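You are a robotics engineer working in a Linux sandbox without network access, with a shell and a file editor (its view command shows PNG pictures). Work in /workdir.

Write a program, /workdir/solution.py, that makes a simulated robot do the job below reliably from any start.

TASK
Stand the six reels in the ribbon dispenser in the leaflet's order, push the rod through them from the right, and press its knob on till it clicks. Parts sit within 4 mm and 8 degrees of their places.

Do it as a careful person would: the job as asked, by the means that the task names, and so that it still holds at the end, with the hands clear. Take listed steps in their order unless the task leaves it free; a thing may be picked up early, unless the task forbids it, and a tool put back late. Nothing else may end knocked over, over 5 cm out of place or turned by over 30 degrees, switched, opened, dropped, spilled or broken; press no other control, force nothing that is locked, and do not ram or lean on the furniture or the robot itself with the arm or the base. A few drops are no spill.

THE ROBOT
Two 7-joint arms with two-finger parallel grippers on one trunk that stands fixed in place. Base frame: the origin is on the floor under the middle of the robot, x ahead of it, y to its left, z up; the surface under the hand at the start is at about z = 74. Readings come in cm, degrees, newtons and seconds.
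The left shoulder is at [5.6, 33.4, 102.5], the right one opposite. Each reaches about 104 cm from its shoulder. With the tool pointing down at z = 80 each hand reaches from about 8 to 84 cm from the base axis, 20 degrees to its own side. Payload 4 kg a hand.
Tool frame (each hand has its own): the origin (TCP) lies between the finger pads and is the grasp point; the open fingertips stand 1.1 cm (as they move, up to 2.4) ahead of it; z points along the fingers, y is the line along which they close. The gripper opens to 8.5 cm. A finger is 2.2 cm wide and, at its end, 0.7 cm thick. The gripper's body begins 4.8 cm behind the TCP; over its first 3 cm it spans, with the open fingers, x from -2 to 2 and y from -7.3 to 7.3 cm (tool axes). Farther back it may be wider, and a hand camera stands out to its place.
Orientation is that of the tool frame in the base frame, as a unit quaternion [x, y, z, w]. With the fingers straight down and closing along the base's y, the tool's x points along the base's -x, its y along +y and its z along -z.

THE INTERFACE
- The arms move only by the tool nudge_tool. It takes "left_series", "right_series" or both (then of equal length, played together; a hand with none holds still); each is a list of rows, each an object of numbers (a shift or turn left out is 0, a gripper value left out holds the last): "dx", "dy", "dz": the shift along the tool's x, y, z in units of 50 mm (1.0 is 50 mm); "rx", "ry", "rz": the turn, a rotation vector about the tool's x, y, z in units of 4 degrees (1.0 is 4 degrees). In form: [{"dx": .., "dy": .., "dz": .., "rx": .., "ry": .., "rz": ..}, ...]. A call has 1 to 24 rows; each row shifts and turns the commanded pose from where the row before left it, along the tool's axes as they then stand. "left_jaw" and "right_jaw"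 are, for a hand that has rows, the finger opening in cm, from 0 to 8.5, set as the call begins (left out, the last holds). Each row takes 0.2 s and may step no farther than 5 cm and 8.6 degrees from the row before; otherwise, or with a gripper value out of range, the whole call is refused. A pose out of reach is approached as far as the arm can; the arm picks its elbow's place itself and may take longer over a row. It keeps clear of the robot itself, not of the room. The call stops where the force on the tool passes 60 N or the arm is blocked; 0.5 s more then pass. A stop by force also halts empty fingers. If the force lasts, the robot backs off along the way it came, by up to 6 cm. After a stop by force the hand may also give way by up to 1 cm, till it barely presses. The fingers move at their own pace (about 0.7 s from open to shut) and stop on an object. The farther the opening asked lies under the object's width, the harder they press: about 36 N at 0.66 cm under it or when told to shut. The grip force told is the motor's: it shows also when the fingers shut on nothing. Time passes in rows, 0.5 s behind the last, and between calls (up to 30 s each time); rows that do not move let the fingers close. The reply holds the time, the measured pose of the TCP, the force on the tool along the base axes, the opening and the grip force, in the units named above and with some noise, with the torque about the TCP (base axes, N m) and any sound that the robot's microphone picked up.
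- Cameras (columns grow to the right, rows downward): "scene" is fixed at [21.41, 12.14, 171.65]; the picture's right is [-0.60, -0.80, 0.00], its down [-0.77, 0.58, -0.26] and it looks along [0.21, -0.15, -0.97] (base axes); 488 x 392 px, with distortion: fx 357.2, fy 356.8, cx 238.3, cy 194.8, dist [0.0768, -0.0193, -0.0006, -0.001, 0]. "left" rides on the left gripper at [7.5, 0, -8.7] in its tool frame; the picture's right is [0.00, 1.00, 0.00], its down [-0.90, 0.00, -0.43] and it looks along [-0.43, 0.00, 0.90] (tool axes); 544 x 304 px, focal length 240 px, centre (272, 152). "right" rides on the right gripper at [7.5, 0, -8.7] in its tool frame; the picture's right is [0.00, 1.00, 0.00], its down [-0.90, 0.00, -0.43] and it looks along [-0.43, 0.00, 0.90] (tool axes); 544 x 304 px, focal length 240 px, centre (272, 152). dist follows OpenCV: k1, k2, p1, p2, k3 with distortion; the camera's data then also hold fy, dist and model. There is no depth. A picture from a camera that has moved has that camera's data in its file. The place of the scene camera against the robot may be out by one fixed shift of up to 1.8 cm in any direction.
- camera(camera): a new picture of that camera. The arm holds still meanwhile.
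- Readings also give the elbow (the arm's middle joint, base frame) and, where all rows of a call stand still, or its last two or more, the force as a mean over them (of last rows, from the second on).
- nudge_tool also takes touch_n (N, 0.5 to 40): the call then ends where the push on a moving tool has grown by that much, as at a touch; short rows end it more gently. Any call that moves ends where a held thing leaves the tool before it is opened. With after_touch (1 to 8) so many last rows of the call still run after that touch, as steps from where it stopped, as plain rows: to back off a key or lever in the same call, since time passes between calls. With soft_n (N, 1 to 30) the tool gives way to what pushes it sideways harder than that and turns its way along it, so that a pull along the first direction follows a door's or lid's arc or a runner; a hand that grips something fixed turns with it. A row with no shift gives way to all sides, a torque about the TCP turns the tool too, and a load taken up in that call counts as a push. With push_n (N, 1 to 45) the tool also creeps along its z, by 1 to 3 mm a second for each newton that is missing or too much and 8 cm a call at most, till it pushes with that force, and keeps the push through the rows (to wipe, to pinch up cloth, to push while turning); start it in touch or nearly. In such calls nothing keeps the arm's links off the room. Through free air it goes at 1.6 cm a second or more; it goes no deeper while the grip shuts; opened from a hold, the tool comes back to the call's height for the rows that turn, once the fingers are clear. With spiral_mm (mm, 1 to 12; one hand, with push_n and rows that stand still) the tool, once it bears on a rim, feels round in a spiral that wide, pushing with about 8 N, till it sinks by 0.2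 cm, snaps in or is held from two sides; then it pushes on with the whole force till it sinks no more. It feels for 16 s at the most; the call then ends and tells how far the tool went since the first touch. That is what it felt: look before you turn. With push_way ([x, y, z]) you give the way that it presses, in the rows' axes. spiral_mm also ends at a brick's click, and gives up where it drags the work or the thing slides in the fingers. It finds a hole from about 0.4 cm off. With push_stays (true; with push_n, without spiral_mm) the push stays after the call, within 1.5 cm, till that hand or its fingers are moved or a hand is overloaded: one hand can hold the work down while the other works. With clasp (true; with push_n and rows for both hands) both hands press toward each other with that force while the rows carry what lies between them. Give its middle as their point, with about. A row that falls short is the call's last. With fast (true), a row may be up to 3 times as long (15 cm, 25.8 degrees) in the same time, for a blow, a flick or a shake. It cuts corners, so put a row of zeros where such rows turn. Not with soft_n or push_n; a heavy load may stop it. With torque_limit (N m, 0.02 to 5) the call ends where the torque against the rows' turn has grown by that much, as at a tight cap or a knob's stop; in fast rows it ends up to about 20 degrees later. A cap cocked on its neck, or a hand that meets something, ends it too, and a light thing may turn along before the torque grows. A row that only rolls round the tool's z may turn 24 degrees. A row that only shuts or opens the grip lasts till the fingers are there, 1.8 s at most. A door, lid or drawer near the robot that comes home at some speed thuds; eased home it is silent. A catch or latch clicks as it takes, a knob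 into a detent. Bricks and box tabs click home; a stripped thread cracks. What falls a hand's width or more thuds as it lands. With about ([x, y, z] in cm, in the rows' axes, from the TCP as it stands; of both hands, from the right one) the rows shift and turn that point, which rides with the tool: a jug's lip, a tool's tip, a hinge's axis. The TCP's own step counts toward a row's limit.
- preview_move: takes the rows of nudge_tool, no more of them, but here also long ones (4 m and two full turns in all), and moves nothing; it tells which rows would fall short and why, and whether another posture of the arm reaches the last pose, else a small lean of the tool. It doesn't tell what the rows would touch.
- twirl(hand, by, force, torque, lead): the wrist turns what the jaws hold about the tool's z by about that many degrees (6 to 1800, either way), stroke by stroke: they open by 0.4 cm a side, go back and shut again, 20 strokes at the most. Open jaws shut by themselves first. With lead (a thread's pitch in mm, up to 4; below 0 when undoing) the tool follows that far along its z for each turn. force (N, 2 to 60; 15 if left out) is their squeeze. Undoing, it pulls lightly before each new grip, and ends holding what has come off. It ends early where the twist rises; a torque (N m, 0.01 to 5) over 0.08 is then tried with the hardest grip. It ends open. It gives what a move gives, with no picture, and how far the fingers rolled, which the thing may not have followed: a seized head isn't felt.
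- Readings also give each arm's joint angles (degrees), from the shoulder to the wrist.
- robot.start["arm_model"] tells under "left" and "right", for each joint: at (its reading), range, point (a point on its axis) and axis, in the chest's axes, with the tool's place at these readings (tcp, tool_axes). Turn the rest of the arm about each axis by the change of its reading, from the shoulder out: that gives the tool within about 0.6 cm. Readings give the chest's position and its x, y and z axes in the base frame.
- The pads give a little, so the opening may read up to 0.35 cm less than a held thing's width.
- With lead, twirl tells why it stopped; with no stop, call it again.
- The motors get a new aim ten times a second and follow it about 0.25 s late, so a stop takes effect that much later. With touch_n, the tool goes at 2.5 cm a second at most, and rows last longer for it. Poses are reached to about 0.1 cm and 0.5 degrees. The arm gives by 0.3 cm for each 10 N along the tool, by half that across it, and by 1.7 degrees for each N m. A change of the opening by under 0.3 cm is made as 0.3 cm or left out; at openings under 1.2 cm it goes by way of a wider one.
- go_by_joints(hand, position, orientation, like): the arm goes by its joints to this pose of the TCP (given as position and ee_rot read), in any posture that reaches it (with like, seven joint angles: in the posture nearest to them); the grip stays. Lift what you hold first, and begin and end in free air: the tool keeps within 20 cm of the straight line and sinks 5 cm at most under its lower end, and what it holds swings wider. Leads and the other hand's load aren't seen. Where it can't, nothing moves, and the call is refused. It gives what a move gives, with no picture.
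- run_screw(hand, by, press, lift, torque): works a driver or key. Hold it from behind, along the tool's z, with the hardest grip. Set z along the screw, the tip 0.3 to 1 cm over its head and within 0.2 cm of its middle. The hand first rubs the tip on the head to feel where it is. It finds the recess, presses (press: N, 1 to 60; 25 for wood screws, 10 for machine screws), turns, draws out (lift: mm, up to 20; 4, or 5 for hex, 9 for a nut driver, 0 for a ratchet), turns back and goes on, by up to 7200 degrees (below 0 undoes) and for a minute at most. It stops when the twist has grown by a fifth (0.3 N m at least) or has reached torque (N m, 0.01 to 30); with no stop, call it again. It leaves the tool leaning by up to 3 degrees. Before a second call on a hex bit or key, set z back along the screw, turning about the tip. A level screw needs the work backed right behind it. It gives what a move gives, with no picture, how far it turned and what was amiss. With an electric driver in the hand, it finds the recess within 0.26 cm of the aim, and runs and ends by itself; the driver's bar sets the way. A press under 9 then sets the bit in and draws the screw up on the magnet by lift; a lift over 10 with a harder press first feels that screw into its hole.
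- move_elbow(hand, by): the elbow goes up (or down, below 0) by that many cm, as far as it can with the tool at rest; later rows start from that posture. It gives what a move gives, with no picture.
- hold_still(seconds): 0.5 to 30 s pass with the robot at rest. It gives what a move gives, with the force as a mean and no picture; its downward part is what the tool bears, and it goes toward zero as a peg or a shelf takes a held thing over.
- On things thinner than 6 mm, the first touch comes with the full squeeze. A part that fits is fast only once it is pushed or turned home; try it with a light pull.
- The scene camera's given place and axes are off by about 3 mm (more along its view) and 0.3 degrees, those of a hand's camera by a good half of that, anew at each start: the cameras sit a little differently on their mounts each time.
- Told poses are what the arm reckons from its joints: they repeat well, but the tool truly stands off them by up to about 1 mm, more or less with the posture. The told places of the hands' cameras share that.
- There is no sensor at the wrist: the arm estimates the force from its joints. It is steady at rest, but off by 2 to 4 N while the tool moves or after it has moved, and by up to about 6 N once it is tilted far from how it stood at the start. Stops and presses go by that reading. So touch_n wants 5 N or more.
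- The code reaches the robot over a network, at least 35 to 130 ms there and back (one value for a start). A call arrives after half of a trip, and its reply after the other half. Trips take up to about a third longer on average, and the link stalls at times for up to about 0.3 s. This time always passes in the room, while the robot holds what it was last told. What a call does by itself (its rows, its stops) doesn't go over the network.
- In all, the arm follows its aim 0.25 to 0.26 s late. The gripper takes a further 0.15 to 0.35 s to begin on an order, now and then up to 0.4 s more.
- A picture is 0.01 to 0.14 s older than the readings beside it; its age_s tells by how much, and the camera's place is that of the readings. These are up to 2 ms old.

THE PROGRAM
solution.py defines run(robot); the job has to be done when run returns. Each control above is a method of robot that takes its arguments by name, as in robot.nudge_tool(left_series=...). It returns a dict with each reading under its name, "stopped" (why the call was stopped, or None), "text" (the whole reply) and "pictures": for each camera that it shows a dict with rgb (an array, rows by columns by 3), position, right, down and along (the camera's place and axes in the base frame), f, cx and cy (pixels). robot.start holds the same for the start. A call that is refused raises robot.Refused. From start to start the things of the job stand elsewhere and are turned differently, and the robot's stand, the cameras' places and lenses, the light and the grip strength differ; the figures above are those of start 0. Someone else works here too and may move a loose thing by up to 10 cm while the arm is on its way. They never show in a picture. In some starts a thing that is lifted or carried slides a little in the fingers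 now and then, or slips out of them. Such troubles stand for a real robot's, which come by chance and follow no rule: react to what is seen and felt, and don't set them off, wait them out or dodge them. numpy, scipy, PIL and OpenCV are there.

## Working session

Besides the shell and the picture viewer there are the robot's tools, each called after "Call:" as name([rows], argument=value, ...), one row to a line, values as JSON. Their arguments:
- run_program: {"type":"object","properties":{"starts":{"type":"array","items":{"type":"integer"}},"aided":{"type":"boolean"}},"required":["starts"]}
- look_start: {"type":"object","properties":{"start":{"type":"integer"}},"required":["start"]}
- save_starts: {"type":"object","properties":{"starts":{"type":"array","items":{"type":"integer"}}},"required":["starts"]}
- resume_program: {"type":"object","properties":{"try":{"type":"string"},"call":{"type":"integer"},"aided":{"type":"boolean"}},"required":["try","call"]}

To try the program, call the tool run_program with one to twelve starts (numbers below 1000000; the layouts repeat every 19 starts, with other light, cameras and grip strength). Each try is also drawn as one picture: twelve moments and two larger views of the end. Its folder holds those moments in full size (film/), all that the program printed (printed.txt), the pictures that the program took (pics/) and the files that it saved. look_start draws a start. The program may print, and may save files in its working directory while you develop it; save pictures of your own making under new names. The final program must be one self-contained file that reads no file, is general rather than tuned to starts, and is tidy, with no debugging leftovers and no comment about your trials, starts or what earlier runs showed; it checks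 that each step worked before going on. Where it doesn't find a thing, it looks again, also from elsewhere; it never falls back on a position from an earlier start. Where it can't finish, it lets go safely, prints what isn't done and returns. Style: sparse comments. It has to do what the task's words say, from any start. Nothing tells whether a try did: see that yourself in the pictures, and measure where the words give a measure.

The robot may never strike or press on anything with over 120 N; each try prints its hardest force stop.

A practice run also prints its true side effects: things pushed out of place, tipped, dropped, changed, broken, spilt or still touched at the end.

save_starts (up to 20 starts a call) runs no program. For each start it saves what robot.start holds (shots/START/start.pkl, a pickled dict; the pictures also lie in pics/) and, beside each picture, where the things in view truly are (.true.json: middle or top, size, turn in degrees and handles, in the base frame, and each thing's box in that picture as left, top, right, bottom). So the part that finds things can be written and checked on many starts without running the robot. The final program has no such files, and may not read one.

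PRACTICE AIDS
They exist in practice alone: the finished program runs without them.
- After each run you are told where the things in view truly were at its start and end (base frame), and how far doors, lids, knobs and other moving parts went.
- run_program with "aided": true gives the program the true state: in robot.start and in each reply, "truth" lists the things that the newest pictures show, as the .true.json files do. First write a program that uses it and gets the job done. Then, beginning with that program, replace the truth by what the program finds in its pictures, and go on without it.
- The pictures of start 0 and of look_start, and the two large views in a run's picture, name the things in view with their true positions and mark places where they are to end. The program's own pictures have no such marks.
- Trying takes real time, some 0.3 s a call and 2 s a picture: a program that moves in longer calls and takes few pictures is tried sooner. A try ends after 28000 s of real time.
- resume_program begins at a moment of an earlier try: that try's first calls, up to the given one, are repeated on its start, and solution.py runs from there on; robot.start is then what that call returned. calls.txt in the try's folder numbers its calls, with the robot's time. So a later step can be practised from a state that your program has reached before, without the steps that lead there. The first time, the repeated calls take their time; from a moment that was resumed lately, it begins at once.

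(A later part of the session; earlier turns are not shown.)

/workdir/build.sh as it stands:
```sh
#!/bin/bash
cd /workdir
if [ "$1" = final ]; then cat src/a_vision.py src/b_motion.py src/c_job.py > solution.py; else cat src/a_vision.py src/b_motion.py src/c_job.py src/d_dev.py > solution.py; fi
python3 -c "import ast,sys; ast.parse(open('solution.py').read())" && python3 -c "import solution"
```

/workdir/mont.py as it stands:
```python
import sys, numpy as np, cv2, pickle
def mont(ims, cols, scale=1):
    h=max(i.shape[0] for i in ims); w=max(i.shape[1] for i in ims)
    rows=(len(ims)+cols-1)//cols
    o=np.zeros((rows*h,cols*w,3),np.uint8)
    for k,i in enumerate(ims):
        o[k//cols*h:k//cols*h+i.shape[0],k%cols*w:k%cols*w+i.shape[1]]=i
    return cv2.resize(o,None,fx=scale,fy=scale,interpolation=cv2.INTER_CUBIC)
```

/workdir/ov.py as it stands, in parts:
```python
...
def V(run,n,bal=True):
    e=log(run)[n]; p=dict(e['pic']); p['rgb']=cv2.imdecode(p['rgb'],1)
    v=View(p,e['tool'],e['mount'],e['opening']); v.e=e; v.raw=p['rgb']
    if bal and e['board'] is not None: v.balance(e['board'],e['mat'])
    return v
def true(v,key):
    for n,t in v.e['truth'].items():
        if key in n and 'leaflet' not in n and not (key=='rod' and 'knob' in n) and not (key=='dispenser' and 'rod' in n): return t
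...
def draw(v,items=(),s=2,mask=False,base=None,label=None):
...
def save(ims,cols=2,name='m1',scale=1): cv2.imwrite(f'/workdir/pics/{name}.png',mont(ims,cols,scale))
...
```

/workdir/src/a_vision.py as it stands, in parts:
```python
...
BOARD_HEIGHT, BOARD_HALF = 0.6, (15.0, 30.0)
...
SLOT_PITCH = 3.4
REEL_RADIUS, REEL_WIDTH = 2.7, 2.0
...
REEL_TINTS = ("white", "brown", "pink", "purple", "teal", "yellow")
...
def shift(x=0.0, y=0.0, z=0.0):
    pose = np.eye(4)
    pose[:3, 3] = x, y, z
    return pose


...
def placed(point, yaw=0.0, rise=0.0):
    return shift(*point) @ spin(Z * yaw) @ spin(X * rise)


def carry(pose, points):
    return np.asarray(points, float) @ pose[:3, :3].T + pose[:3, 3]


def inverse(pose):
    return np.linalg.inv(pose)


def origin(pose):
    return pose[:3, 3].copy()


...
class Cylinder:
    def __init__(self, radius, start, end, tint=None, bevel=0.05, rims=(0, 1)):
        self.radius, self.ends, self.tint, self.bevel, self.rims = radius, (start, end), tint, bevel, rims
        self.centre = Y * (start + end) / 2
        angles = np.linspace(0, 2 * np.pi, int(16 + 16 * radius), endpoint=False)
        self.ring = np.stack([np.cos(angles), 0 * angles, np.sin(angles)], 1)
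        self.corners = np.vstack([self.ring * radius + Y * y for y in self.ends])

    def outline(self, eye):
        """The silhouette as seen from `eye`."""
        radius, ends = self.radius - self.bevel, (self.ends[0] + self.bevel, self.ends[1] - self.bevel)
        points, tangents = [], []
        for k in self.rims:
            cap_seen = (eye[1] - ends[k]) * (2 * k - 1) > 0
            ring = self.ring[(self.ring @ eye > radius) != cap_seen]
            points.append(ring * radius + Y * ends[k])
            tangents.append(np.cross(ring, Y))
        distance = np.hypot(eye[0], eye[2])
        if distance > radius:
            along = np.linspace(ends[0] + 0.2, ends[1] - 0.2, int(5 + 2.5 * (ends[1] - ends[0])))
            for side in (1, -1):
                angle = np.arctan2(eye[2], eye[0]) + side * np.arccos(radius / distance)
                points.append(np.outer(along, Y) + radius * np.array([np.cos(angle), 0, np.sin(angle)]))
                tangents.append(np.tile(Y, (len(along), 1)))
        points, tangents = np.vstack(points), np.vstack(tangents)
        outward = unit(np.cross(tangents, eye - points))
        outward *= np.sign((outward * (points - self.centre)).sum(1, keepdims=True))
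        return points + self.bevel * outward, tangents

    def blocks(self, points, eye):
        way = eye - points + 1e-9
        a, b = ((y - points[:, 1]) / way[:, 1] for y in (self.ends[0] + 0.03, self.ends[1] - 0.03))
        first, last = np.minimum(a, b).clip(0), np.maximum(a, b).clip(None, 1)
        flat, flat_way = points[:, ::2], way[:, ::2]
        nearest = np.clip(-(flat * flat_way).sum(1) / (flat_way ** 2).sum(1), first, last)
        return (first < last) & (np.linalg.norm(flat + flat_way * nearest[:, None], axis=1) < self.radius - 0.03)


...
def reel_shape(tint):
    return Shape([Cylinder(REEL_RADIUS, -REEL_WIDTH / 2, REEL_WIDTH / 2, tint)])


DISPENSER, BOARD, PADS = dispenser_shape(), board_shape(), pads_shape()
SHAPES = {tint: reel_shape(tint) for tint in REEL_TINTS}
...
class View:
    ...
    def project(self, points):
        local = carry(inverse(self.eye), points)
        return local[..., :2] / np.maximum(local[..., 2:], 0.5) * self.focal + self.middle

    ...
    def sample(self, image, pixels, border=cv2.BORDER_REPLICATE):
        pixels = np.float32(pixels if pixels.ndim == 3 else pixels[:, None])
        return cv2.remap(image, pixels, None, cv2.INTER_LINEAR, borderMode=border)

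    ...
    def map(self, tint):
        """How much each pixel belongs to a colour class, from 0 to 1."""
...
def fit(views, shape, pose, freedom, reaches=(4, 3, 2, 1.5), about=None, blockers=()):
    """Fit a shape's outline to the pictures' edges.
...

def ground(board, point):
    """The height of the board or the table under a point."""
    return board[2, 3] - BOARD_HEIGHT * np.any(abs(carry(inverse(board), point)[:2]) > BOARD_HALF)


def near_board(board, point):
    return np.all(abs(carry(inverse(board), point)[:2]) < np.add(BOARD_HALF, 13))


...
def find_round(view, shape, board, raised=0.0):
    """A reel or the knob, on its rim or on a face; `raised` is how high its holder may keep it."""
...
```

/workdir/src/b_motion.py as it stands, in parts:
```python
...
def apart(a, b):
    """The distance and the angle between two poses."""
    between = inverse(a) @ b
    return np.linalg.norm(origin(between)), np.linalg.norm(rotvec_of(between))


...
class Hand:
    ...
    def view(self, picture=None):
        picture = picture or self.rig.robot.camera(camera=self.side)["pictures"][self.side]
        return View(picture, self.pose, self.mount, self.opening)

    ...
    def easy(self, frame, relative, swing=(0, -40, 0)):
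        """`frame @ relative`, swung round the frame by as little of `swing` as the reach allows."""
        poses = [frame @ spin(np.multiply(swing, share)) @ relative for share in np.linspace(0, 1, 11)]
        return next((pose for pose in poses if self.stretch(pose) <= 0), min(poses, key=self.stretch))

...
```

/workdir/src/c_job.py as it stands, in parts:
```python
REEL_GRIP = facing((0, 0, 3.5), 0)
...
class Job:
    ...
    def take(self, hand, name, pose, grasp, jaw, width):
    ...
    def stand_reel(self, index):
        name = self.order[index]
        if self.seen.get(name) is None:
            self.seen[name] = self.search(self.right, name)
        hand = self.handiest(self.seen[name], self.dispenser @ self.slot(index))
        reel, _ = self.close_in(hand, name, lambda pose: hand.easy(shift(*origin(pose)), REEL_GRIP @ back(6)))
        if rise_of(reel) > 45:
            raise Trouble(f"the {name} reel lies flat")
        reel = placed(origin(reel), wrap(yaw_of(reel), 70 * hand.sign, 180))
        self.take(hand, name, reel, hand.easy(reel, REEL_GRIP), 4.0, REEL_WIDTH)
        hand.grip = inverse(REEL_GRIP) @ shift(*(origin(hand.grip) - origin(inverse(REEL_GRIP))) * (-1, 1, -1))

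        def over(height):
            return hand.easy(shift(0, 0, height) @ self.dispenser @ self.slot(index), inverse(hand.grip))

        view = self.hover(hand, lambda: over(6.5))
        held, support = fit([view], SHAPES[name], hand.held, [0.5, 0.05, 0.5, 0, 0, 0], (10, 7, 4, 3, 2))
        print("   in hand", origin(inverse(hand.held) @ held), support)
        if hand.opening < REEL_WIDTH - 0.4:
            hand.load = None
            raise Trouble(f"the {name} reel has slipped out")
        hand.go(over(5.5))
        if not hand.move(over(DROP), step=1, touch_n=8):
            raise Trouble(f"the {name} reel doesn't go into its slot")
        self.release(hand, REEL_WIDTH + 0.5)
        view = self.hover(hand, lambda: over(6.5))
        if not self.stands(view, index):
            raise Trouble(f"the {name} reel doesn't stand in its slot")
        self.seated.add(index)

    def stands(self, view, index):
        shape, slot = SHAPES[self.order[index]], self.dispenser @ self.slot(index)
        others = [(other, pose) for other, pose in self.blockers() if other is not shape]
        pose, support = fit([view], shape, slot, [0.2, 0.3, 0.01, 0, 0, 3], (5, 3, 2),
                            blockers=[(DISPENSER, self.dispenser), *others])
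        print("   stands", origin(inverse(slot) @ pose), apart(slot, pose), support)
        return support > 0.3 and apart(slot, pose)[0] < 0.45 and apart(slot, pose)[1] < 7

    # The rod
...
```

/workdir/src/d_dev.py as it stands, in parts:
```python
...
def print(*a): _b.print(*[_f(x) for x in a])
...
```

View /workdir/pics/m1.png

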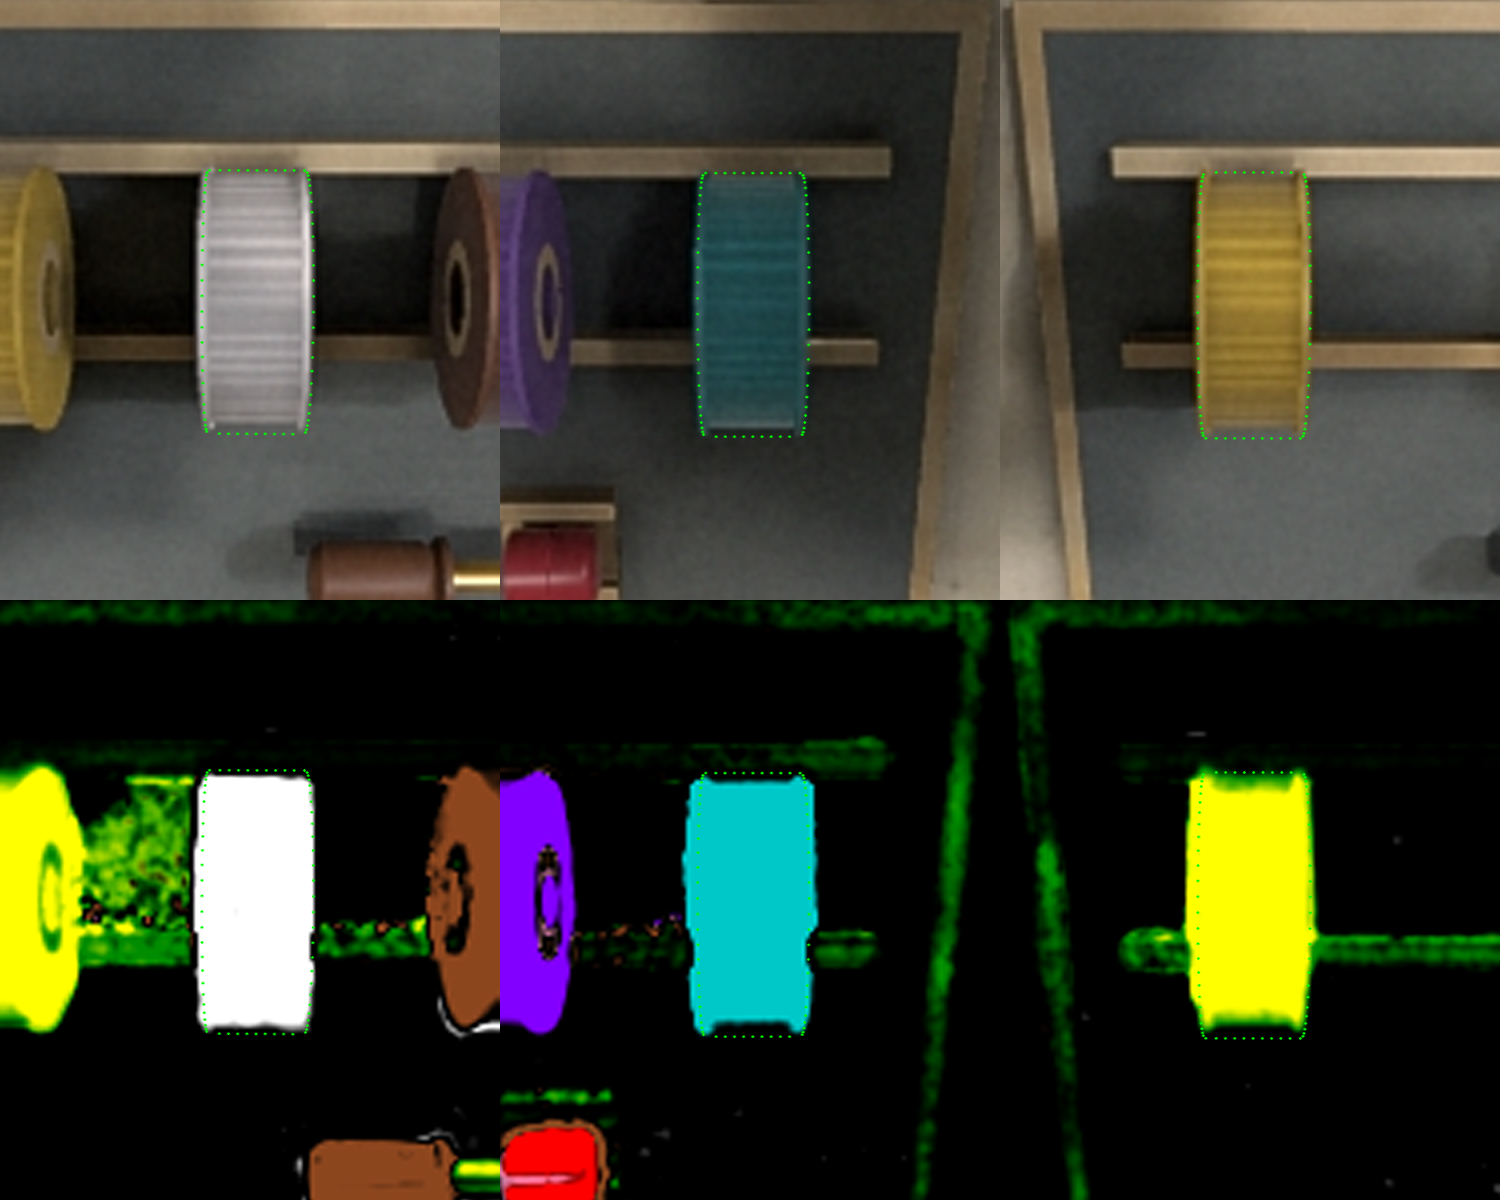

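```bash
cd /workdir && python3 - <<'E'
s=open('src/a_vision.py').read()
s=s.replace('''    def __init__(self, radius, start, end, tint=None, bevel=0.05, rims=(0, 1)):
        self.radius, self.ends, self.tint, self.bevel, self.rims = radius, (start, end), tint, bevel, rims
''','''    """`hollow` is how far its mantle lies below its rims."""

    def __init__(self, radius, start, end, tint=None, bevel=0.05, rims=(0, 1), hollow=0.0):
        self.radius, self.ends, self.tint = radius, (start, end), tint
        self.bevel, self.rims, self.hollow = bevel, rims, hollow
''')
s=s.replace('''        distance = np.hypot(eye[0], eye[2])
        if distance > radius:
            along = np.linspace(ends[0] + 0.2, ends[1] - 0.2, int(5 + 2.5 * (ends[1] - ends[0])))
''','''        distance, radius = np.hypot(eye[0], eye[2]), radius - self.hollow
        if distance > radius:
            along = np.linspace(ends[0] + 0.25, ends[1] - 0.25, int(5 + 2.5 * (ends[1] - ends[0])))
''')
s=s.replace('''        return (first < last) & (np.linalg.norm(flat + flat_way * nearest[:, None], axis=1) < self.radius - 0.03)
''','''        distance = np.linalg.norm(flat + flat_way * nearest[:, None], axis=1)
        return (first < last) & (distance < self.radius - self.hollow - 0.03)
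''')
s=s.replace("REEL_WIDTH / 2, tint)])","REEL_WIDTH / 2, tint, hollow=0.28)])")
open('src/a_vision.py','w').write(s)
E
cat > t4.py <<'E'
from ov import *
for hol in (0,0.15,0.2,0.25,0.3,0.35):
  print('hollow',hol)
  for name in REEL_TINTS: SHAPES[name].parts[0].hollow=hol
  for n,name in ((5,'white'),(8,'teal'),(11,'yellow'),(4,'white'),(4,'teal'),(4,'yellow'),(4,'pink'),(4,'purple'),(4,'brown')):
    v=V(11,n); t=true(v,name); P=placed(t['centre'])
    p=find_round(v,SHAPES[name],v.e['board'])
    print(name,n,(origin(p)-t['centre'])[:2],end='; ')
  print()
  for n,name in ((6,'white'),(9,'teal'),(12,'yellow')):
    v=V(11,n); t=true(v,name); h=v.e['held']['right' if 'right' in v.e['held'] else 'left'][1]
    p,s=fit([v], SHAPES[name], h, [0.5, 0.05, 0.5, 0, 0, 0], (10, 7, 4, 3, 2))
    print('hand',name,origin(p)-t['centre'],round(s,2),'prior',origin(h)-t['centre'],end='; ')
  print()
E
python3 t4.py
```

```text
hollow 0
white 5 [ 0.22 -0.03]; teal 8 [ 0.26 -0.02]; yellow 11 [-0.52 -0.08]; white 4 [-0.26 -0.16]; teal 4 [-0.12 -0.06]; yellow 4 [ 0.09 -0.13]; pink 4 [-0.12  0.02]; purple 4 [-0.12  0.04]; brown 4 [ 0.01 -0.16]; 
hand white [ 0.29 -0.02 -0.74] 0.35 prior [ 0.24 -0.01 -0.05]; hand teal [ 0.56 -0.05 -0.97] 0.58 prior [ 0.39  0.01 -0.05]; hand yellow [-0.53 -0.    0.08] 0.38 prior [-0.44 -0.03 -0.03]; 
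hollow 0.15
white 5 [ 0.02 -0.03]; teal 8 [ 0.12 -0.01]; yellow 11 [-0.25 -0.  ]; white 4 [-0.26 -0.16]; teal 4 [-0.12 -0.06]; yellow 4 [ 0.08 -0.12]; pink 4 [-0.13  0.03]; purple 4 [-0.09  0.05]; brown 4 [ 0.03 -0.16]; 
hand white [ 0.08  0.02 -0.33] 0.73 prior [ 0.24 -0.01 -0.05]; hand teal [ 0.23  0.03 -0.41] 0.54 prior [ 0.39  0.01 -0.05]; hand yellow [-0.24 -0.02 -0.  ] 0.46 prior [-0.44 -0.03 -0.03]; 
hollow 0.2
white 5 [ 0.02 -0.03]; teal 8 [-0.01 -0.04]; yellow 11 [-0.15  0.01]; white 4 [-0.29 -0.16]; teal 4 [-0.11 -0.07]; yellow 4 [ 0.08 -0.13]; pink 4 [-0.12  0.04]; purple 4 [-0.07  0.05]; brown 4 [ 0.02 -0.16]; 
hand white [-0.09  0.01 -0.02] 0.7 prior [ 0.24 -0.01 -0.05]; hand teal [ 0.18  0.08 -0.33] 0.69 prior [ 0.39  0.01 -0.05]; hand yellow [ 0.34 -0.1  -0.49] 0.48 prior [-0.44 -0.03 -0.03]; 
hollow 0.25
white 5 [ 0.01 -0.03]; teal 8 [-0.04 -0.01]; yellow 11 [-0.13 -0.05]; white 4 [-0.31 -0.16]; teal 4 [-0.11 -0.07]; yellow 4 [ 0.07 -0.13]; pink 4 [-0.12  0.05]; purple 4 [-0.06  0.04]; brown 4 [ 0.03 -0.16]; 
hand white [-0.27  0.01  0.26] 0.61 prior [ 0.24 -0.01 -0.05]; hand teal [ 0.08  0.08 -0.15] 0.83 prior [ 0.39  0.01 -0.05]; hand yellow [ 0.26 -0.07 -0.35] 0.52 prior [-0.44 -0.03 -0.03]; 
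hollow 0.3
white 5 [ 0.14 -0.03]; teal 8 [-0.04 -0.  ]; yellow 11 [-0.04 -0.02]; white 4 [-0.33 -0.16]; teal 4 [-0.1  -0.07]; yellow 4 [ 0.07 -0.12]; pink 4 [-0.13  0.06]; purple 4 [-0.05  0.04]; brown 4 [ 0.03 -0.16]; 
hand white [-0.41  0.    0.5 ] 0.53 prior [ 0.24 -0.01 -0.05]; hand teal [-0.1   0.08  0.15] 0.77 prior [ 0.39  0.01 -0.05]; hand yellow [ 0.2  -0.05 -0.24] 0.71 prior [-0.44 -0.03 -0.03]; 
hollow 0.35
white 5 [ 0.19 -0.03]; teal 8 [-0.04 -0.  ]; yellow 11 [-0.04 -0.08]; white 4 [-0.32 -0.16]; teal 4 [-0.1  -0.07]; yellow 4 [ 0.07 -0.12]; pink 4 [-0.07  0.06]; purple 4 [-0.03  0.04]; brown 4 [ 0.02 -0.16]; 
hand white [-0.5  -0.01  0.64] 0.42 prior [ 0.24 -0.01 -0.05]; hand teal [-0.26  0.07  0.43] 0.65 prior [ 0.39  0.01 -0.05]; hand yellow [ 0.04 -0.   -0.  ] 0.57 prior [-0.44 -0.03 -0.03]; 
```

```bash
cd /workdir && sed -i 's/hollow=0.28/hollow=0.27/' src/a_vision.py && cat > t5.py <<'E'
from ov import *
ims=[]
for n,idx in ((7,0),(10,1),(13,2)):
    v=V(11,n); D=v.e['dispenser']; order=v.e['order']; name=order[idx]
    slot=D@shift(0,(2.5-idx)*SLOT_PITCH)
    bl=[(DISPENSER,D)]+[(SHAPES[order[i]],D@shift(0,(2.5-i)*SLOT_PITCH)) for i in range(idx)]
    p,s=fit([v],SHAPES[name],slot,[0.2,0.3,0.01,0,0,3],(5,3,2),blockers=bl)
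    print(name,origin(p)-true(v,name)['centre'],s)
    ims.append(draw(v,[(SHAPES[name],p,bl)],s=2.5)[100:700,200:1200])
ims.append(draw(V(11,14),s=4)[300:900,600:1600])
save(ims,2)
E
python3 t5.py
```

```text
white [ 0.01 -0.01 -0.04] 0.7866666666666666
teal [-0.07  0.03 -0.03] 0.5342465753424658
yellow [-0.38 -0.03 -0.02] 0.352112676056338
```

View /workdir/pics/m1.png

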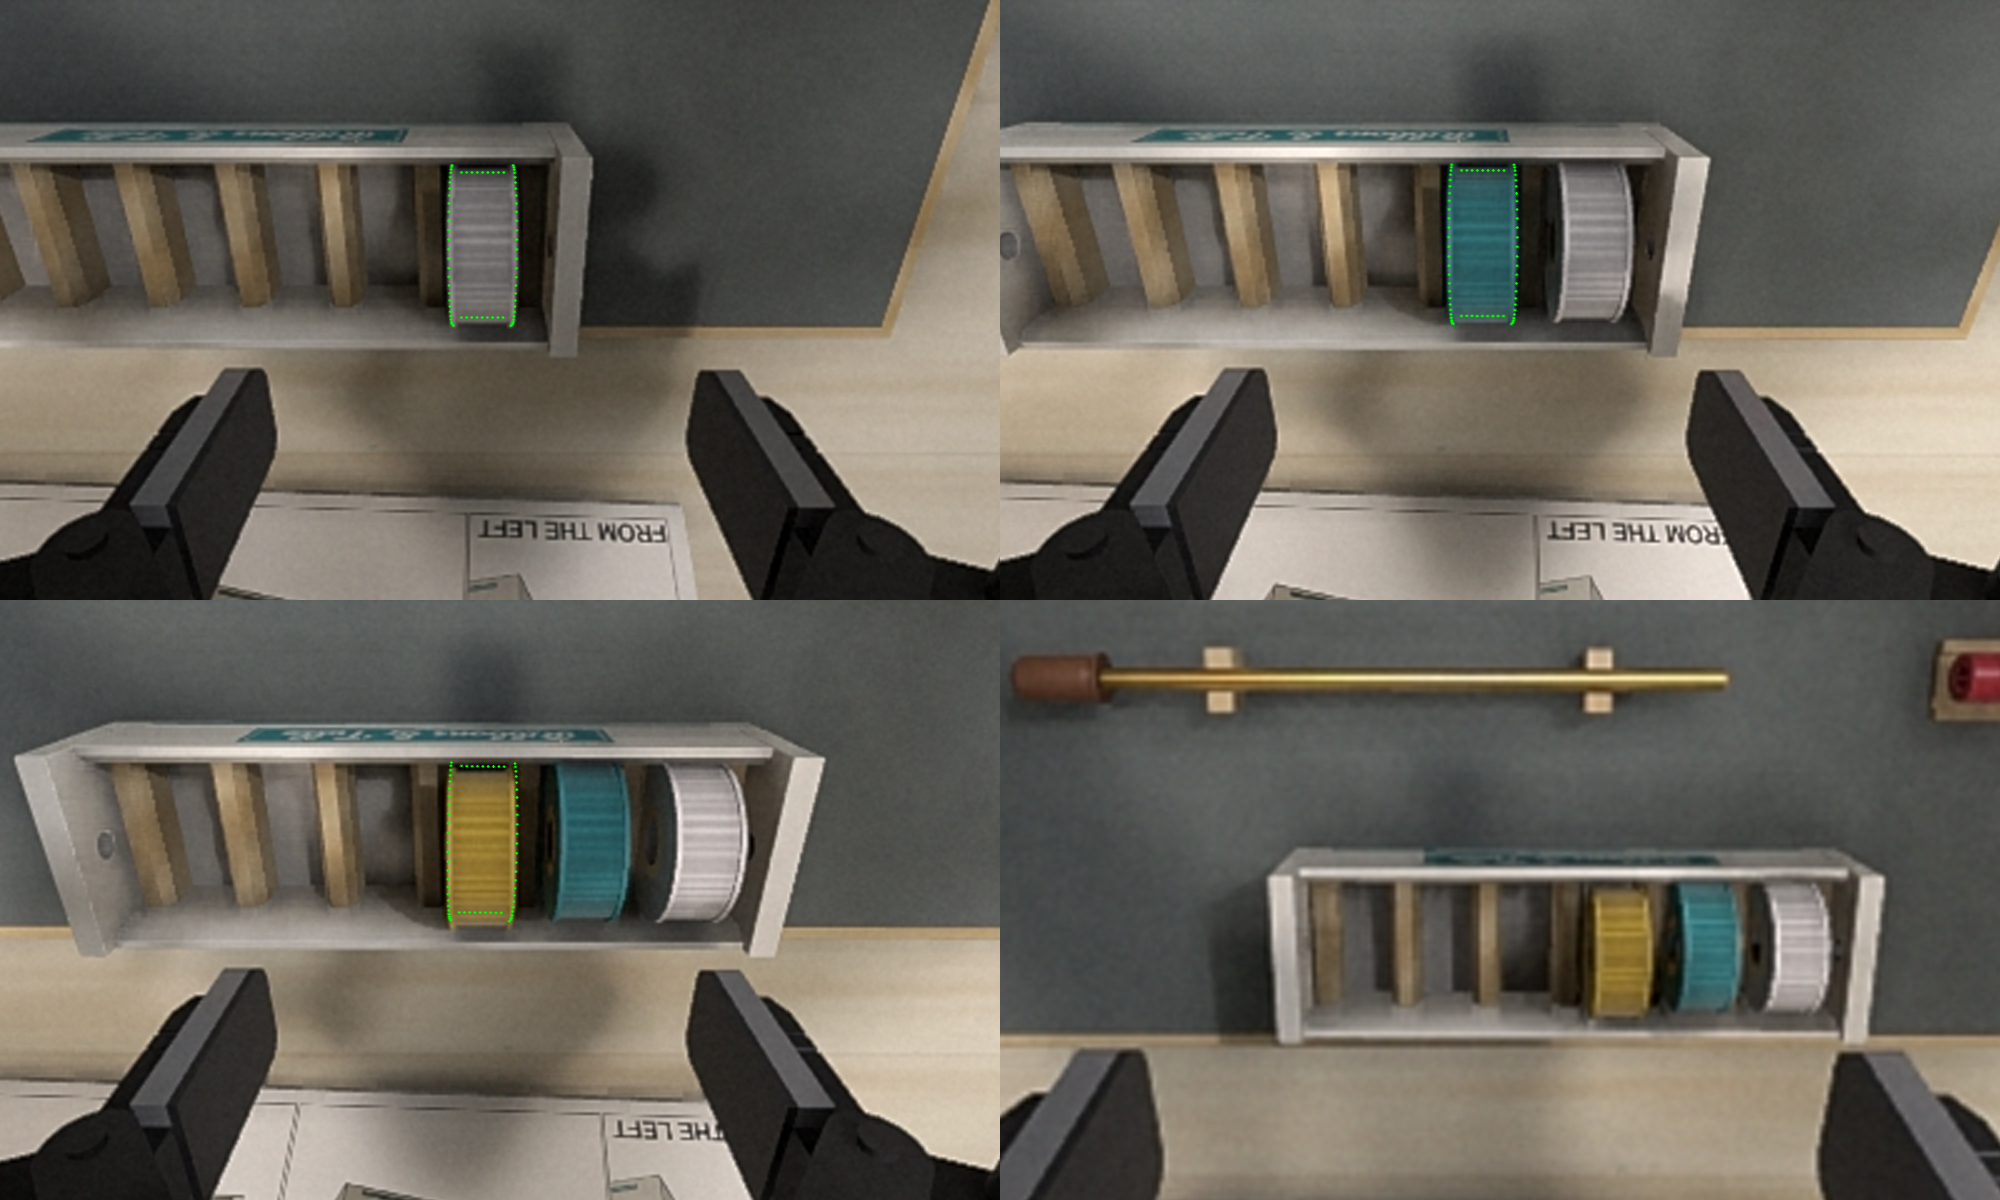

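```bash
cd /workdir && python3 - <<'E'
s=open('src/a_vision.py').read()
s=s.replace('''def ground(board, point):''','''def filled(view, tint, pose):
    """How much of the top of a reel at `pose` shows that colour."""
    eye = carry(inverse(pose), origin(view.eye))
    angles = np.arctan2(eye[0], eye[2]) + np.linspace(-0.6, 0.6, 9)
    points = [(2.5 * np.sin(angle), y, 2.5 * np.cos(angle)) for angle in angles for y in (-0.6, 0, 0.6)]
    return view.sample(view.map(tint), view.project(carry(pose, points)), cv2.BORDER_CONSTANT).mean()


def ground(board, point):''')
s=s.replace('''    return np.all(abs(carry(inverse(board), point)[:2]) < np.add(BOARD_HALF, 13))''','''    x, y, _ = carry(inverse(board), point)
    return -BOARD_HALF[0] - 13 < x < BOARD_HALF[0] + 5 and abs(y) < BOARD_HALF[1] + 13''')
open('src/a_vision.py','w').write(s)
s=open('src/b_motion.py').read()
s=s.replace("for share in np.linspace(0, 1, 11)]","for share in sorted(np.linspace(-1, 1, 21), key=abs)]")
open('src/b_motion.py','w').write(s)
s=open('src/c_job.py').read()
s=s.replace('''        self.take(hand, name, reel, hand.easy(reel, REEL_GRIP), 4.0, REEL_WIDTH)
        hand.grip = inverse(REEL_GRIP) @ shift(*(origin(hand.grip) - origin(inverse(REEL_GRIP))) * (-1, 1, -1))
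''','''        grasp = hand.easy(reel, REEL_GRIP)
        self.take(hand, name, grasp @ inverse(REEL_GRIP), grasp, 4.0, REEL_WIDTH)
''')
s=s.replace('''        print("   stands", origin(inverse(slot) @ pose), apart(slot, pose), support)
        return support > 0.3 and apart(slot, pose)[0] < 0.45 and apart(slot, pose)[1] < 7
''','''        print("   stands", origin(inverse(slot) @ pose), apart(slot, pose), support, filled(view, self.order[index], slot))
        return filled(view, self.order[index], slot) > 0.7 and abs((inverse(slot) @ pose)[1, 3]) < 0.5
''')
open('src/c_job.py','w').write(s)
E
cat > t5.py <<'E'
from ov import *
for n in (4,7,10,13,14,15,16,17,18,19):
    v=V(11,n); D=v.e['dispenser'] if n>4 else V(11,7).e['dispenser']; order=V(11,7).e['order']
    print(n,[[round(float(filled(v,name,D@shift(0,(2.5-idx)*SLOT_PITCH))),1) for idx in range(6)] for name in ('white','yellow','brown')])
E
python3 t5.py; ./build.sh
```

```text
4 [[0.0, 0.0, 0.3, 0.4, 0.4, 0.6], [0.0, 0.0, 0.0, 0.0, 0.0, 0.0], [0.0, 0.0, 0.0, 0.0, 0.0, 0.0]]
7 [[1.0, 0.1, 0.1, 0.2, 0.1, 0.1], [0.0, 0.0, 0.0, 0.0, 0.0, 0.0], [0.0, 0.0, 0.0, 0.0, 0.0, 0.0]]
10 [[1.0, 0.0, 0.1, 0.1, 0.2, 0.2], [0.0, 0.0, 0.0, 0.0, 0.0, 0.0], [0.0, 0.0, 0.0, 0.0, 0.0, 0.0]]
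13 [[1.0, 0.0, 0.0, 0.2, 0.0, 0.1], [0.0, 0.0, 1.0, 0.0, 0.0, 0.0], [0.0, 0.0, 0.0, 0.0, 0.0, 0.0]]
14 [[1.0, 0.0, 0.0, 0.1, 0.4, 0.5], [0.0, 0.0, 1.0, 0.0, 0.0, 0.0], [0.0, 0.0, 0.0, 0.0, 0.0, 0.0]]
15 [[1.0, 0.0, 0.0, 0.1, 0.4, 0.5], [0.0, 0.0, 1.0, 0.0, 0.0, 0.0], [0.0, 0.0, 0.0, 0.0, 0.0, 0.0]]
16 [[1.0, 0.0, 0.0, 0.0, 0.0, 0.0], [0.0, 0.0, 1.0, 0.3, 0.0, 0.0], [0.0, 0.0, 0.0, 0.0, 0.0, 0.0]]
17 [[1.0, 0.0, 0.0, 0.0, 0.0, 0.0], [0.0, 0.0, 1.0, 0.0, 0.0, 0.0], [0.0, 0.0, 0.0, 0.0, 0.0, 0.0]]
18 [[1.0, 0.0, 0.0, 0.1, 0.3, 0.4], [0.0, 0.0, 1.0, 0.0, 0.0, 0.0], [0.0, 0.0, 0.0, 0.0, 0.0, 0.0]]
19 [[1.0, 0.0, 0.0, 0.1, 0.3, 0.3], [0.0, 0.0, 1.0, 0.0, 0.0, 0.0], [0.0, 0.0, 0.0, 0.0, 0.0, 0.0]]
```

Call:
run_program(starts=[0], aided=true)

```text
start 0: the program ran to its end; ended at 354 s after 170 calls; force stops 1, the hardest at 61 N; side effects: none; picture: runs/012_start0/film.png
truly, at the start (base frame, cm): ribbon dispenser middle [55.4, -5.5, 77.3], turned -90.0 degrees; white tulle reel middle [37.1, -28.8, 77.3], turned 0.0 degrees; teal tulle reel middle [37.1, 16.0, 77.3], turned 0.0 degrees; yellow satin reel middle [37.1, -34.0, 77.3], turned 0.0 degrees; pink lace reel middle [37.1, 5.6, 77.3], turned 0.0 degrees; brown velvet reel middle [37.1, -23.6, 77.3], turned 0.0 degrees; purple satin reel middle [37.1, 10.8, 77.3], turned 0.0 degrees; dispenser rod middle [44.9, -13.4, 76.6], turned -180.0 degrees; rod knob middle [44.8, 11.0, 76.2], turned 160.0 degrees; reel project board middle [46.4, -9.0, 75.3], turned -90.0 degrees; dispenser leaflet middle [80.2, -8.1, 87.3], turned -92.0 degrees
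truly, at the end (base frame, cm): ribbon dispenser middle [48.3, -5.9, 78.0], turned -101.0 degrees; white tulle reel middle [44.8, 6.2, 75.6], turned -93.0 degrees; teal tulle reel middle [45.0, 2.8, 77.2], turned -152.0 degrees; yellow satin reel middle [45.1, 0.0, 77.2], turned -146.0 degrees; pink lace reel middle [45.2, -6.3, 78.4], turned -179.0 degrees; brown velvet reel middle [45.2, -10.5, 78.1], turned 168.0 degrees; purple satin reel middle [45.0, -13.8, 77.8], turned 166.0 degrees; dispenser rod middle [45.1, -13.5, 78.2], turned -172.0 degrees; rod knob middle [44.8, 11.1, 76.2], turned 160.0 degrees; reel project board middle [46.4, -9.0, 75.3], turned -90.0 degrees; dispenser leaflet middle [80.7, -7.9, 87.3], turned -91.0 degrees
, 0.57) TRUE [55.4, -5.5, 77.3] -90.0 0
   follow_dispenser (v28, v29) ([55.41 -5.46 78.44] yaw 0.1 rise 0.0, 0.59) TRUE [55.4, -5.5, 77.3] -90.0 0
   rod to dispenser [ -0.21 -14.27  -0.32] -0.37 0.07 0.95 change [ 0.11  0.04 -0.26]
   aimed 2 [  0.02 -12.55   0.01] -0.05 -0.09
   follow_dispenser (v30, v31) ([55.44 -5.48 78.44] yaw -0.0 rise -0.0, 0.49) TRUE [55.4, -5.5, 77.3] -90.0 0
   find_dispenser (v30, v31) ([55.77 -5.45 78.45] yaw 179.9 rise 0.0, 0.52) TRUE [55.4, -5.5, 77.3] -90.0 0
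   rod to dispenser [ 0.38 12.45 -0.05] -179.79 -0.17 0.92 change [-0.07  0.11 -0.05]
      !128 ['stopped in row 3 (right hand): the force on the tool passed its limit at 61 N (the readings are from after the stop); the commanded pose is now the measured one']
   aimed 7 [ -0.14 -12.47   1.69] -152.99 10.27
   follow_dispenser (v32, v33) ([56.16 -5.43 78.45] yaw 179.8 rise 0.0, 0.16) TRUE [60.4, -2.9, 78.6] -61.0 10
   find_dispenser (v32, v33) ([59.48 -3.22 78.45] yaw -159.8 rise -0.0, 0.20) TRUE [60.4, -2.9, 78.6] -61.0 10
Trouble: lost sight of the dispenser
[138] let_go
      !141 ["stopped in row 5 (right hand): the force on the tool changed by as much as was asked; the commanded pose now lies on the row's line, as far along as the tool got"]
[144] search_dispenser right
   find_dispenser (v34) ([37.03  5.58 78.46] yaw 179.7 rise -0.0, 0.22) TRUE [48.3, -5.9, 78.0] -101.0 90
   find_dispenser (v35) ([ 47.22 -34.54  78.46] yaw -90.1 rise 0.0, 0.29) TRUE [48.3, -5.9, 78.0] -101.0 90
   find_dispenser (v36) ([48.97 -6.   78.46] yaw 169.6 rise -0.0, 0.46) TRUE [48.3, -5.9, 78.0] -101.0 90
   find_dispenser (v37) ([49.18 -6.36 78.46] yaw 169.0 rise 0.0, 0.47) TRUE [48.3, -5.9, 78.0] -101.0 90
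   find_dispenser (v38) ([48.28 -6.27 78.46] yaw -10.9 rise -0.0, 0.44) TRUE [48.3, -5.9, 78.0] -101.0 90
Trouble: can't find the dispenser
[156] let_go
[158] search_dispenser right
   find_dispenser (v39) ([36.81  5.59 78.46] yaw -1.1 rise 0.0, 0.18) TRUE [48.3, -5.9, 78.0] -101.0 90
   find_dispenser (v40) ([ 47.28 -34.7   78.46] yaw 89.9 rise 0.0, 0.47) TRUE [48.3, -5.9, 78.0] -101.0 90
   find_dispenser (v41) ([48.99 -5.99 78.46] yaw 169.5 rise -0.0, 0.44) TRUE [48.3, -5.9, 78.0] -101.0 90
   find_dispenser (v42) ([ 35.12 -23.77  78.46] yaw 178.2 rise 0.0, 0.24) TRUE [48.3, -5.9, 78.0] -101.0 90
   find_dispenser (v43) ([48.6  -6.32 78.46] yaw -10.8 rise -0.0, 0.41) TRUE [48.3, -5.9, 78.0] -101.0 90
Trouble: can't find the dispenser
[168] let_go
cpu 67 views 44 END NOT DONE
```

```bash
cd /workdir && sed -n 1,75p runs/012*/printed.txt | cut -c1-200; python3 ov.py 12 24 25 26 27 28 29 30 31
```

```text
   find_board (v0, v1) ([46.47 -9.12 74.54] yaw 0.1 rise -0.0, 0.69) 
   find_board (v2) ([46.42 -9.08 74.56] yaw -0.0 rise -0.0, 0.79) TRUE [46.4, -9.0, 75.3] -90.0 0
[3] read_leaflet
   read_order v3 (white, teal, yellow, pink, brown, purple)
[5] search_dispenser right
   find_dispenser (v4) ([55.4  -5.54 78.46] yaw 0.1 rise 0.0, 0.61) TRUE [55.4, -5.5, 77.3] -90.0 0
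   spot v4 white [ 36.81 -28.93  77.26] yaw -4.7 rise -0.0 TRUE [37.1, -28.8, 77.3] 0.0 90
   spot v4 brown [ 37.16 -23.75  77.26] yaw -1.0 rise 0.0 TRUE [37.1, -23.6, 77.3] 0.0 90
   spot v4 pink [37.03  5.67 77.26] yaw 3.4 rise -0.0 TRUE [37.1, 5.6, 77.3] 0.0 90
   spot v4 purple [37.04 10.86 77.26] yaw 1.9 rise -0.0 TRUE [37.1, 10.8, 77.3] 0.0 90
   spot v4 teal [36.99 15.95 77.26] yaw 0.4 rise 0.0 TRUE [37.1, 16.0, 77.3] 0.0 90
   spot v4 yellow [ 37.19 -34.12  77.26] yaw 0.7 rise -0.0 TRUE [37.1, -34.0, 77.3] 0.0 90
   spot v4 knob [44.75 11.26 75.66] yaw 76.5 rise 90.0 TRUE [44.8, 11.0, 76.2] 160.0 93
   spot v4 rod [44.82  0.4  76.54] yaw 0.2 rise -0.0 TRUE [44.9, -13.4, 76.6] -180.0 90
[7] straighten
[7] stand_reel 0
   spot v5 white [ 37.14 -28.81  77.26] yaw 0.2 rise 0.0 TRUE [37.1, -28.8, 77.3] 0.0 90
[9] take right white
   follow_dispenser (v6) ([55.43 -5.5  78.46] yaw 0.1 rise -0.0, 0.83) TRUE [55.4, -5.5, 77.3] -90.0 0
   in hand [-0.44  0.02  0.5 ] 0.58
   follow_dispenser (v7) ([55.44 -5.5  78.47] yaw 0.0 rise -0.0, 0.80) TRUE [55.4, -5.5, 77.3] -90.0 0
   stands [0.04 0.03 0.  ] (0.05, 0.04) 0.79 1.00
[20] stand_reel 1
   spot v8 teal [37.08 15.97 77.26] yaw -0.0 rise -0.0 TRUE [37.1, 16.0, 77.3] 0.0 90
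[22] take right teal
   follow_dispenser (v9) ([55.42 -5.51 78.47] yaw 0.0 rise -0.0, 0.70) TRUE [55.4, -5.5, 77.3] -90.0 0
   in hand [-0.11  0.05  0.12] 0.87
   follow_dispenser (v10) ([55.43 -5.49 78.47] yaw 0.0 rise -0.0, 0.59) TRUE [55.4, -5.5, 77.3] -90.0 0
   stands [-0.05  0.03  0.  ] (0.06, 0.07) 0.56 1.00
[33] stand_reel 2
   spot v11 yellow [ 36.97 -34.06  77.26] yaw -0.1 rise -0.0 TRUE [37.1, -34.0, 77.3] 0.0 90
[35] take right yellow
   follow_dispenser (v12) ([55.43 -5.49 78.48] yaw 0.0 rise -0.0, 0.80) TRUE [55.4, -5.5, 77.3] -90.0 0
   in hand [ 0.42 -0.05 -0.45] 0.51
   follow_dispenser (v13) ([55.4  -5.48 78.48] yaw -0.0 rise -0.0, 0.68) TRUE [55.4, -5.5, 77.3] -90.0 0
   stands [-0.3   0.09 -0.  ] (0.31, 0.85) 0.30 1.00
[46] stand_reel 3
   spot v14 pink [37.08  5.59 77.26] yaw -0.9 rise 0.0 TRUE [37.1, 5.6, 77.3] 0.0 90
[48] take right pink
   follow_dispenser (v15) ([55.42 -5.51 78.47] yaw 0.0 rise -0.0, 0.72) TRUE [55.4, -5.5, 77.3] -90.0 0
   in hand [-0.43  0.01  0.55] 0.71
   follow_dispenser (v16) ([55.41 -5.51 78.47] yaw 0.1 rise -0.0, 0.79) TRUE [55.4, -5.5, 77.3] -90.0 0
   stands [-0.02  0.   -0.  ] (0.02, 0.94) 0.69 1.00
[59] stand_reel 4
   spot v17 brown [ 36.86 -23.65  77.26] yaw 0.3 rise -0.0 TRUE [37.1, -23.6, 77.3] 0.0 90
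[61] take right brown
   follow_dispenser (v18) ([55.45 -5.53 78.47] yaw 0.1 rise -0.0, 0.69) TRUE [55.4, -5.5, 77.3] -90.0 0
   in hand [ 0.68 -0.07 -0.51] 0.40
   follow_dispenser (v19) ([55.42 -5.5  78.48] yaw 0.1 rise -0.0, 0.70) TRUE [55.4, -5.5, 77.3] -90.0 0
   stands [-0.29 -0.08 -0.  ] (0.30, 1.31) 0.58 1.00
[72] stand_reel 5
   spot v20 purple [37.07 10.78 77.26] yaw -0.4 rise -0.0 TRUE [37.1, 10.8, 77.3] 0.0 90
[74] take right purple
   follow_dispenser (v21) ([55.42 -5.53 78.48] yaw 0.1 rise -0.0, 0.69) TRUE [55.4, -5.5, 77.3] -90.0 0
   in hand [-0.09  0.    0.18] 0.82
   follow_dispenser (v22) ([55.41 -5.53 78.47] yaw 0.1 rise -0.0, 0.72) TRUE [55.4, -5.5, 77.3] -90.0 0
   stands [-0.08 -0.02  0.  ] (0.08, 0.87) 0.51 1.00
[85] thread_rod
[85] take_rod
   spot v23 rod [45.15  0.34 75.63] yaw 0.1 rise 0.0 TRUE [44.9, -13.4, 76.6] -180.0 90
   rod [44.81  0.59 76.57] 0.07 -0.02 0.78
[90] take right rod
   follow_dispenser (v25) ([55.33 -5.55 78.46] yaw -0.2 rise -0.0, 0.53) TRUE [55.4, -5.5, 77.3] -90.0 0
   find_dispenser (v25) ([55.33 -5.55 78.47] yaw 179.9 rise -0.0, 0.55) TRUE [55.4, -5.5, 77.3] -90.0 0
   follow_dispenser (v26) ([55.68 -5.41 78.46] yaw -180.0 rise -0.0, 0.31) TRUE [55.4, -5.5, 77.3] -90.0 0
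   find_dispenser (v26) ([55.42 -5.39 78.46] yaw -0.0 rise -0.0, 0.56) TRUE [55.4, -5.5, 77.3] -90.0 0
   follow_dispenser (v27) ([55.32 -5.56 78.45] yaw -0.1 rise 0.0, 0.57) TRUE [55.4, -5.5, 77.3] -90.0 0
   follow_dispenser (v28, v29) ([55.41 -5.46 78.44] yaw 0.1 rise 0.0, 0.59) TRUE [55.4, -5.5, 77.3] -90.0 0
   rod to dispenser [ -0.21 -14.27  -0.32] -0.37 0.07 0.95 change [ 0.11  0.04 -0.26]
   aimed 2 [  0.02 -12.55   0.01] -0.05 -0.09
   follow_dispenser (v30, v31) ([55.44 -5.48 78.44] yaw -0.0 rise -0.0, 0.49) TRUE [55.4, -5.5, 77.3] -90.0 0
   find_dispenser (v30, v31) ([55.77 -5.45 78.45] yaw 179.9 rise 0.0, 0.52) TRUE [55.4, -5.5, 77.3] -90.0 0
   rod to dispenser [ 0.38 12.45 -0.05] -179.79 -0.17 0.92 change [-0.07  0.11 -0.05]
      !128 ['stopped in row 3 (right hand): the force on the tool passed its limit at 61 N (the readings are from after the stop); the commanded pose is now the measured one']
   aimed 7 [ -0.14 -12.47   1.69] -152.99 10.27
```

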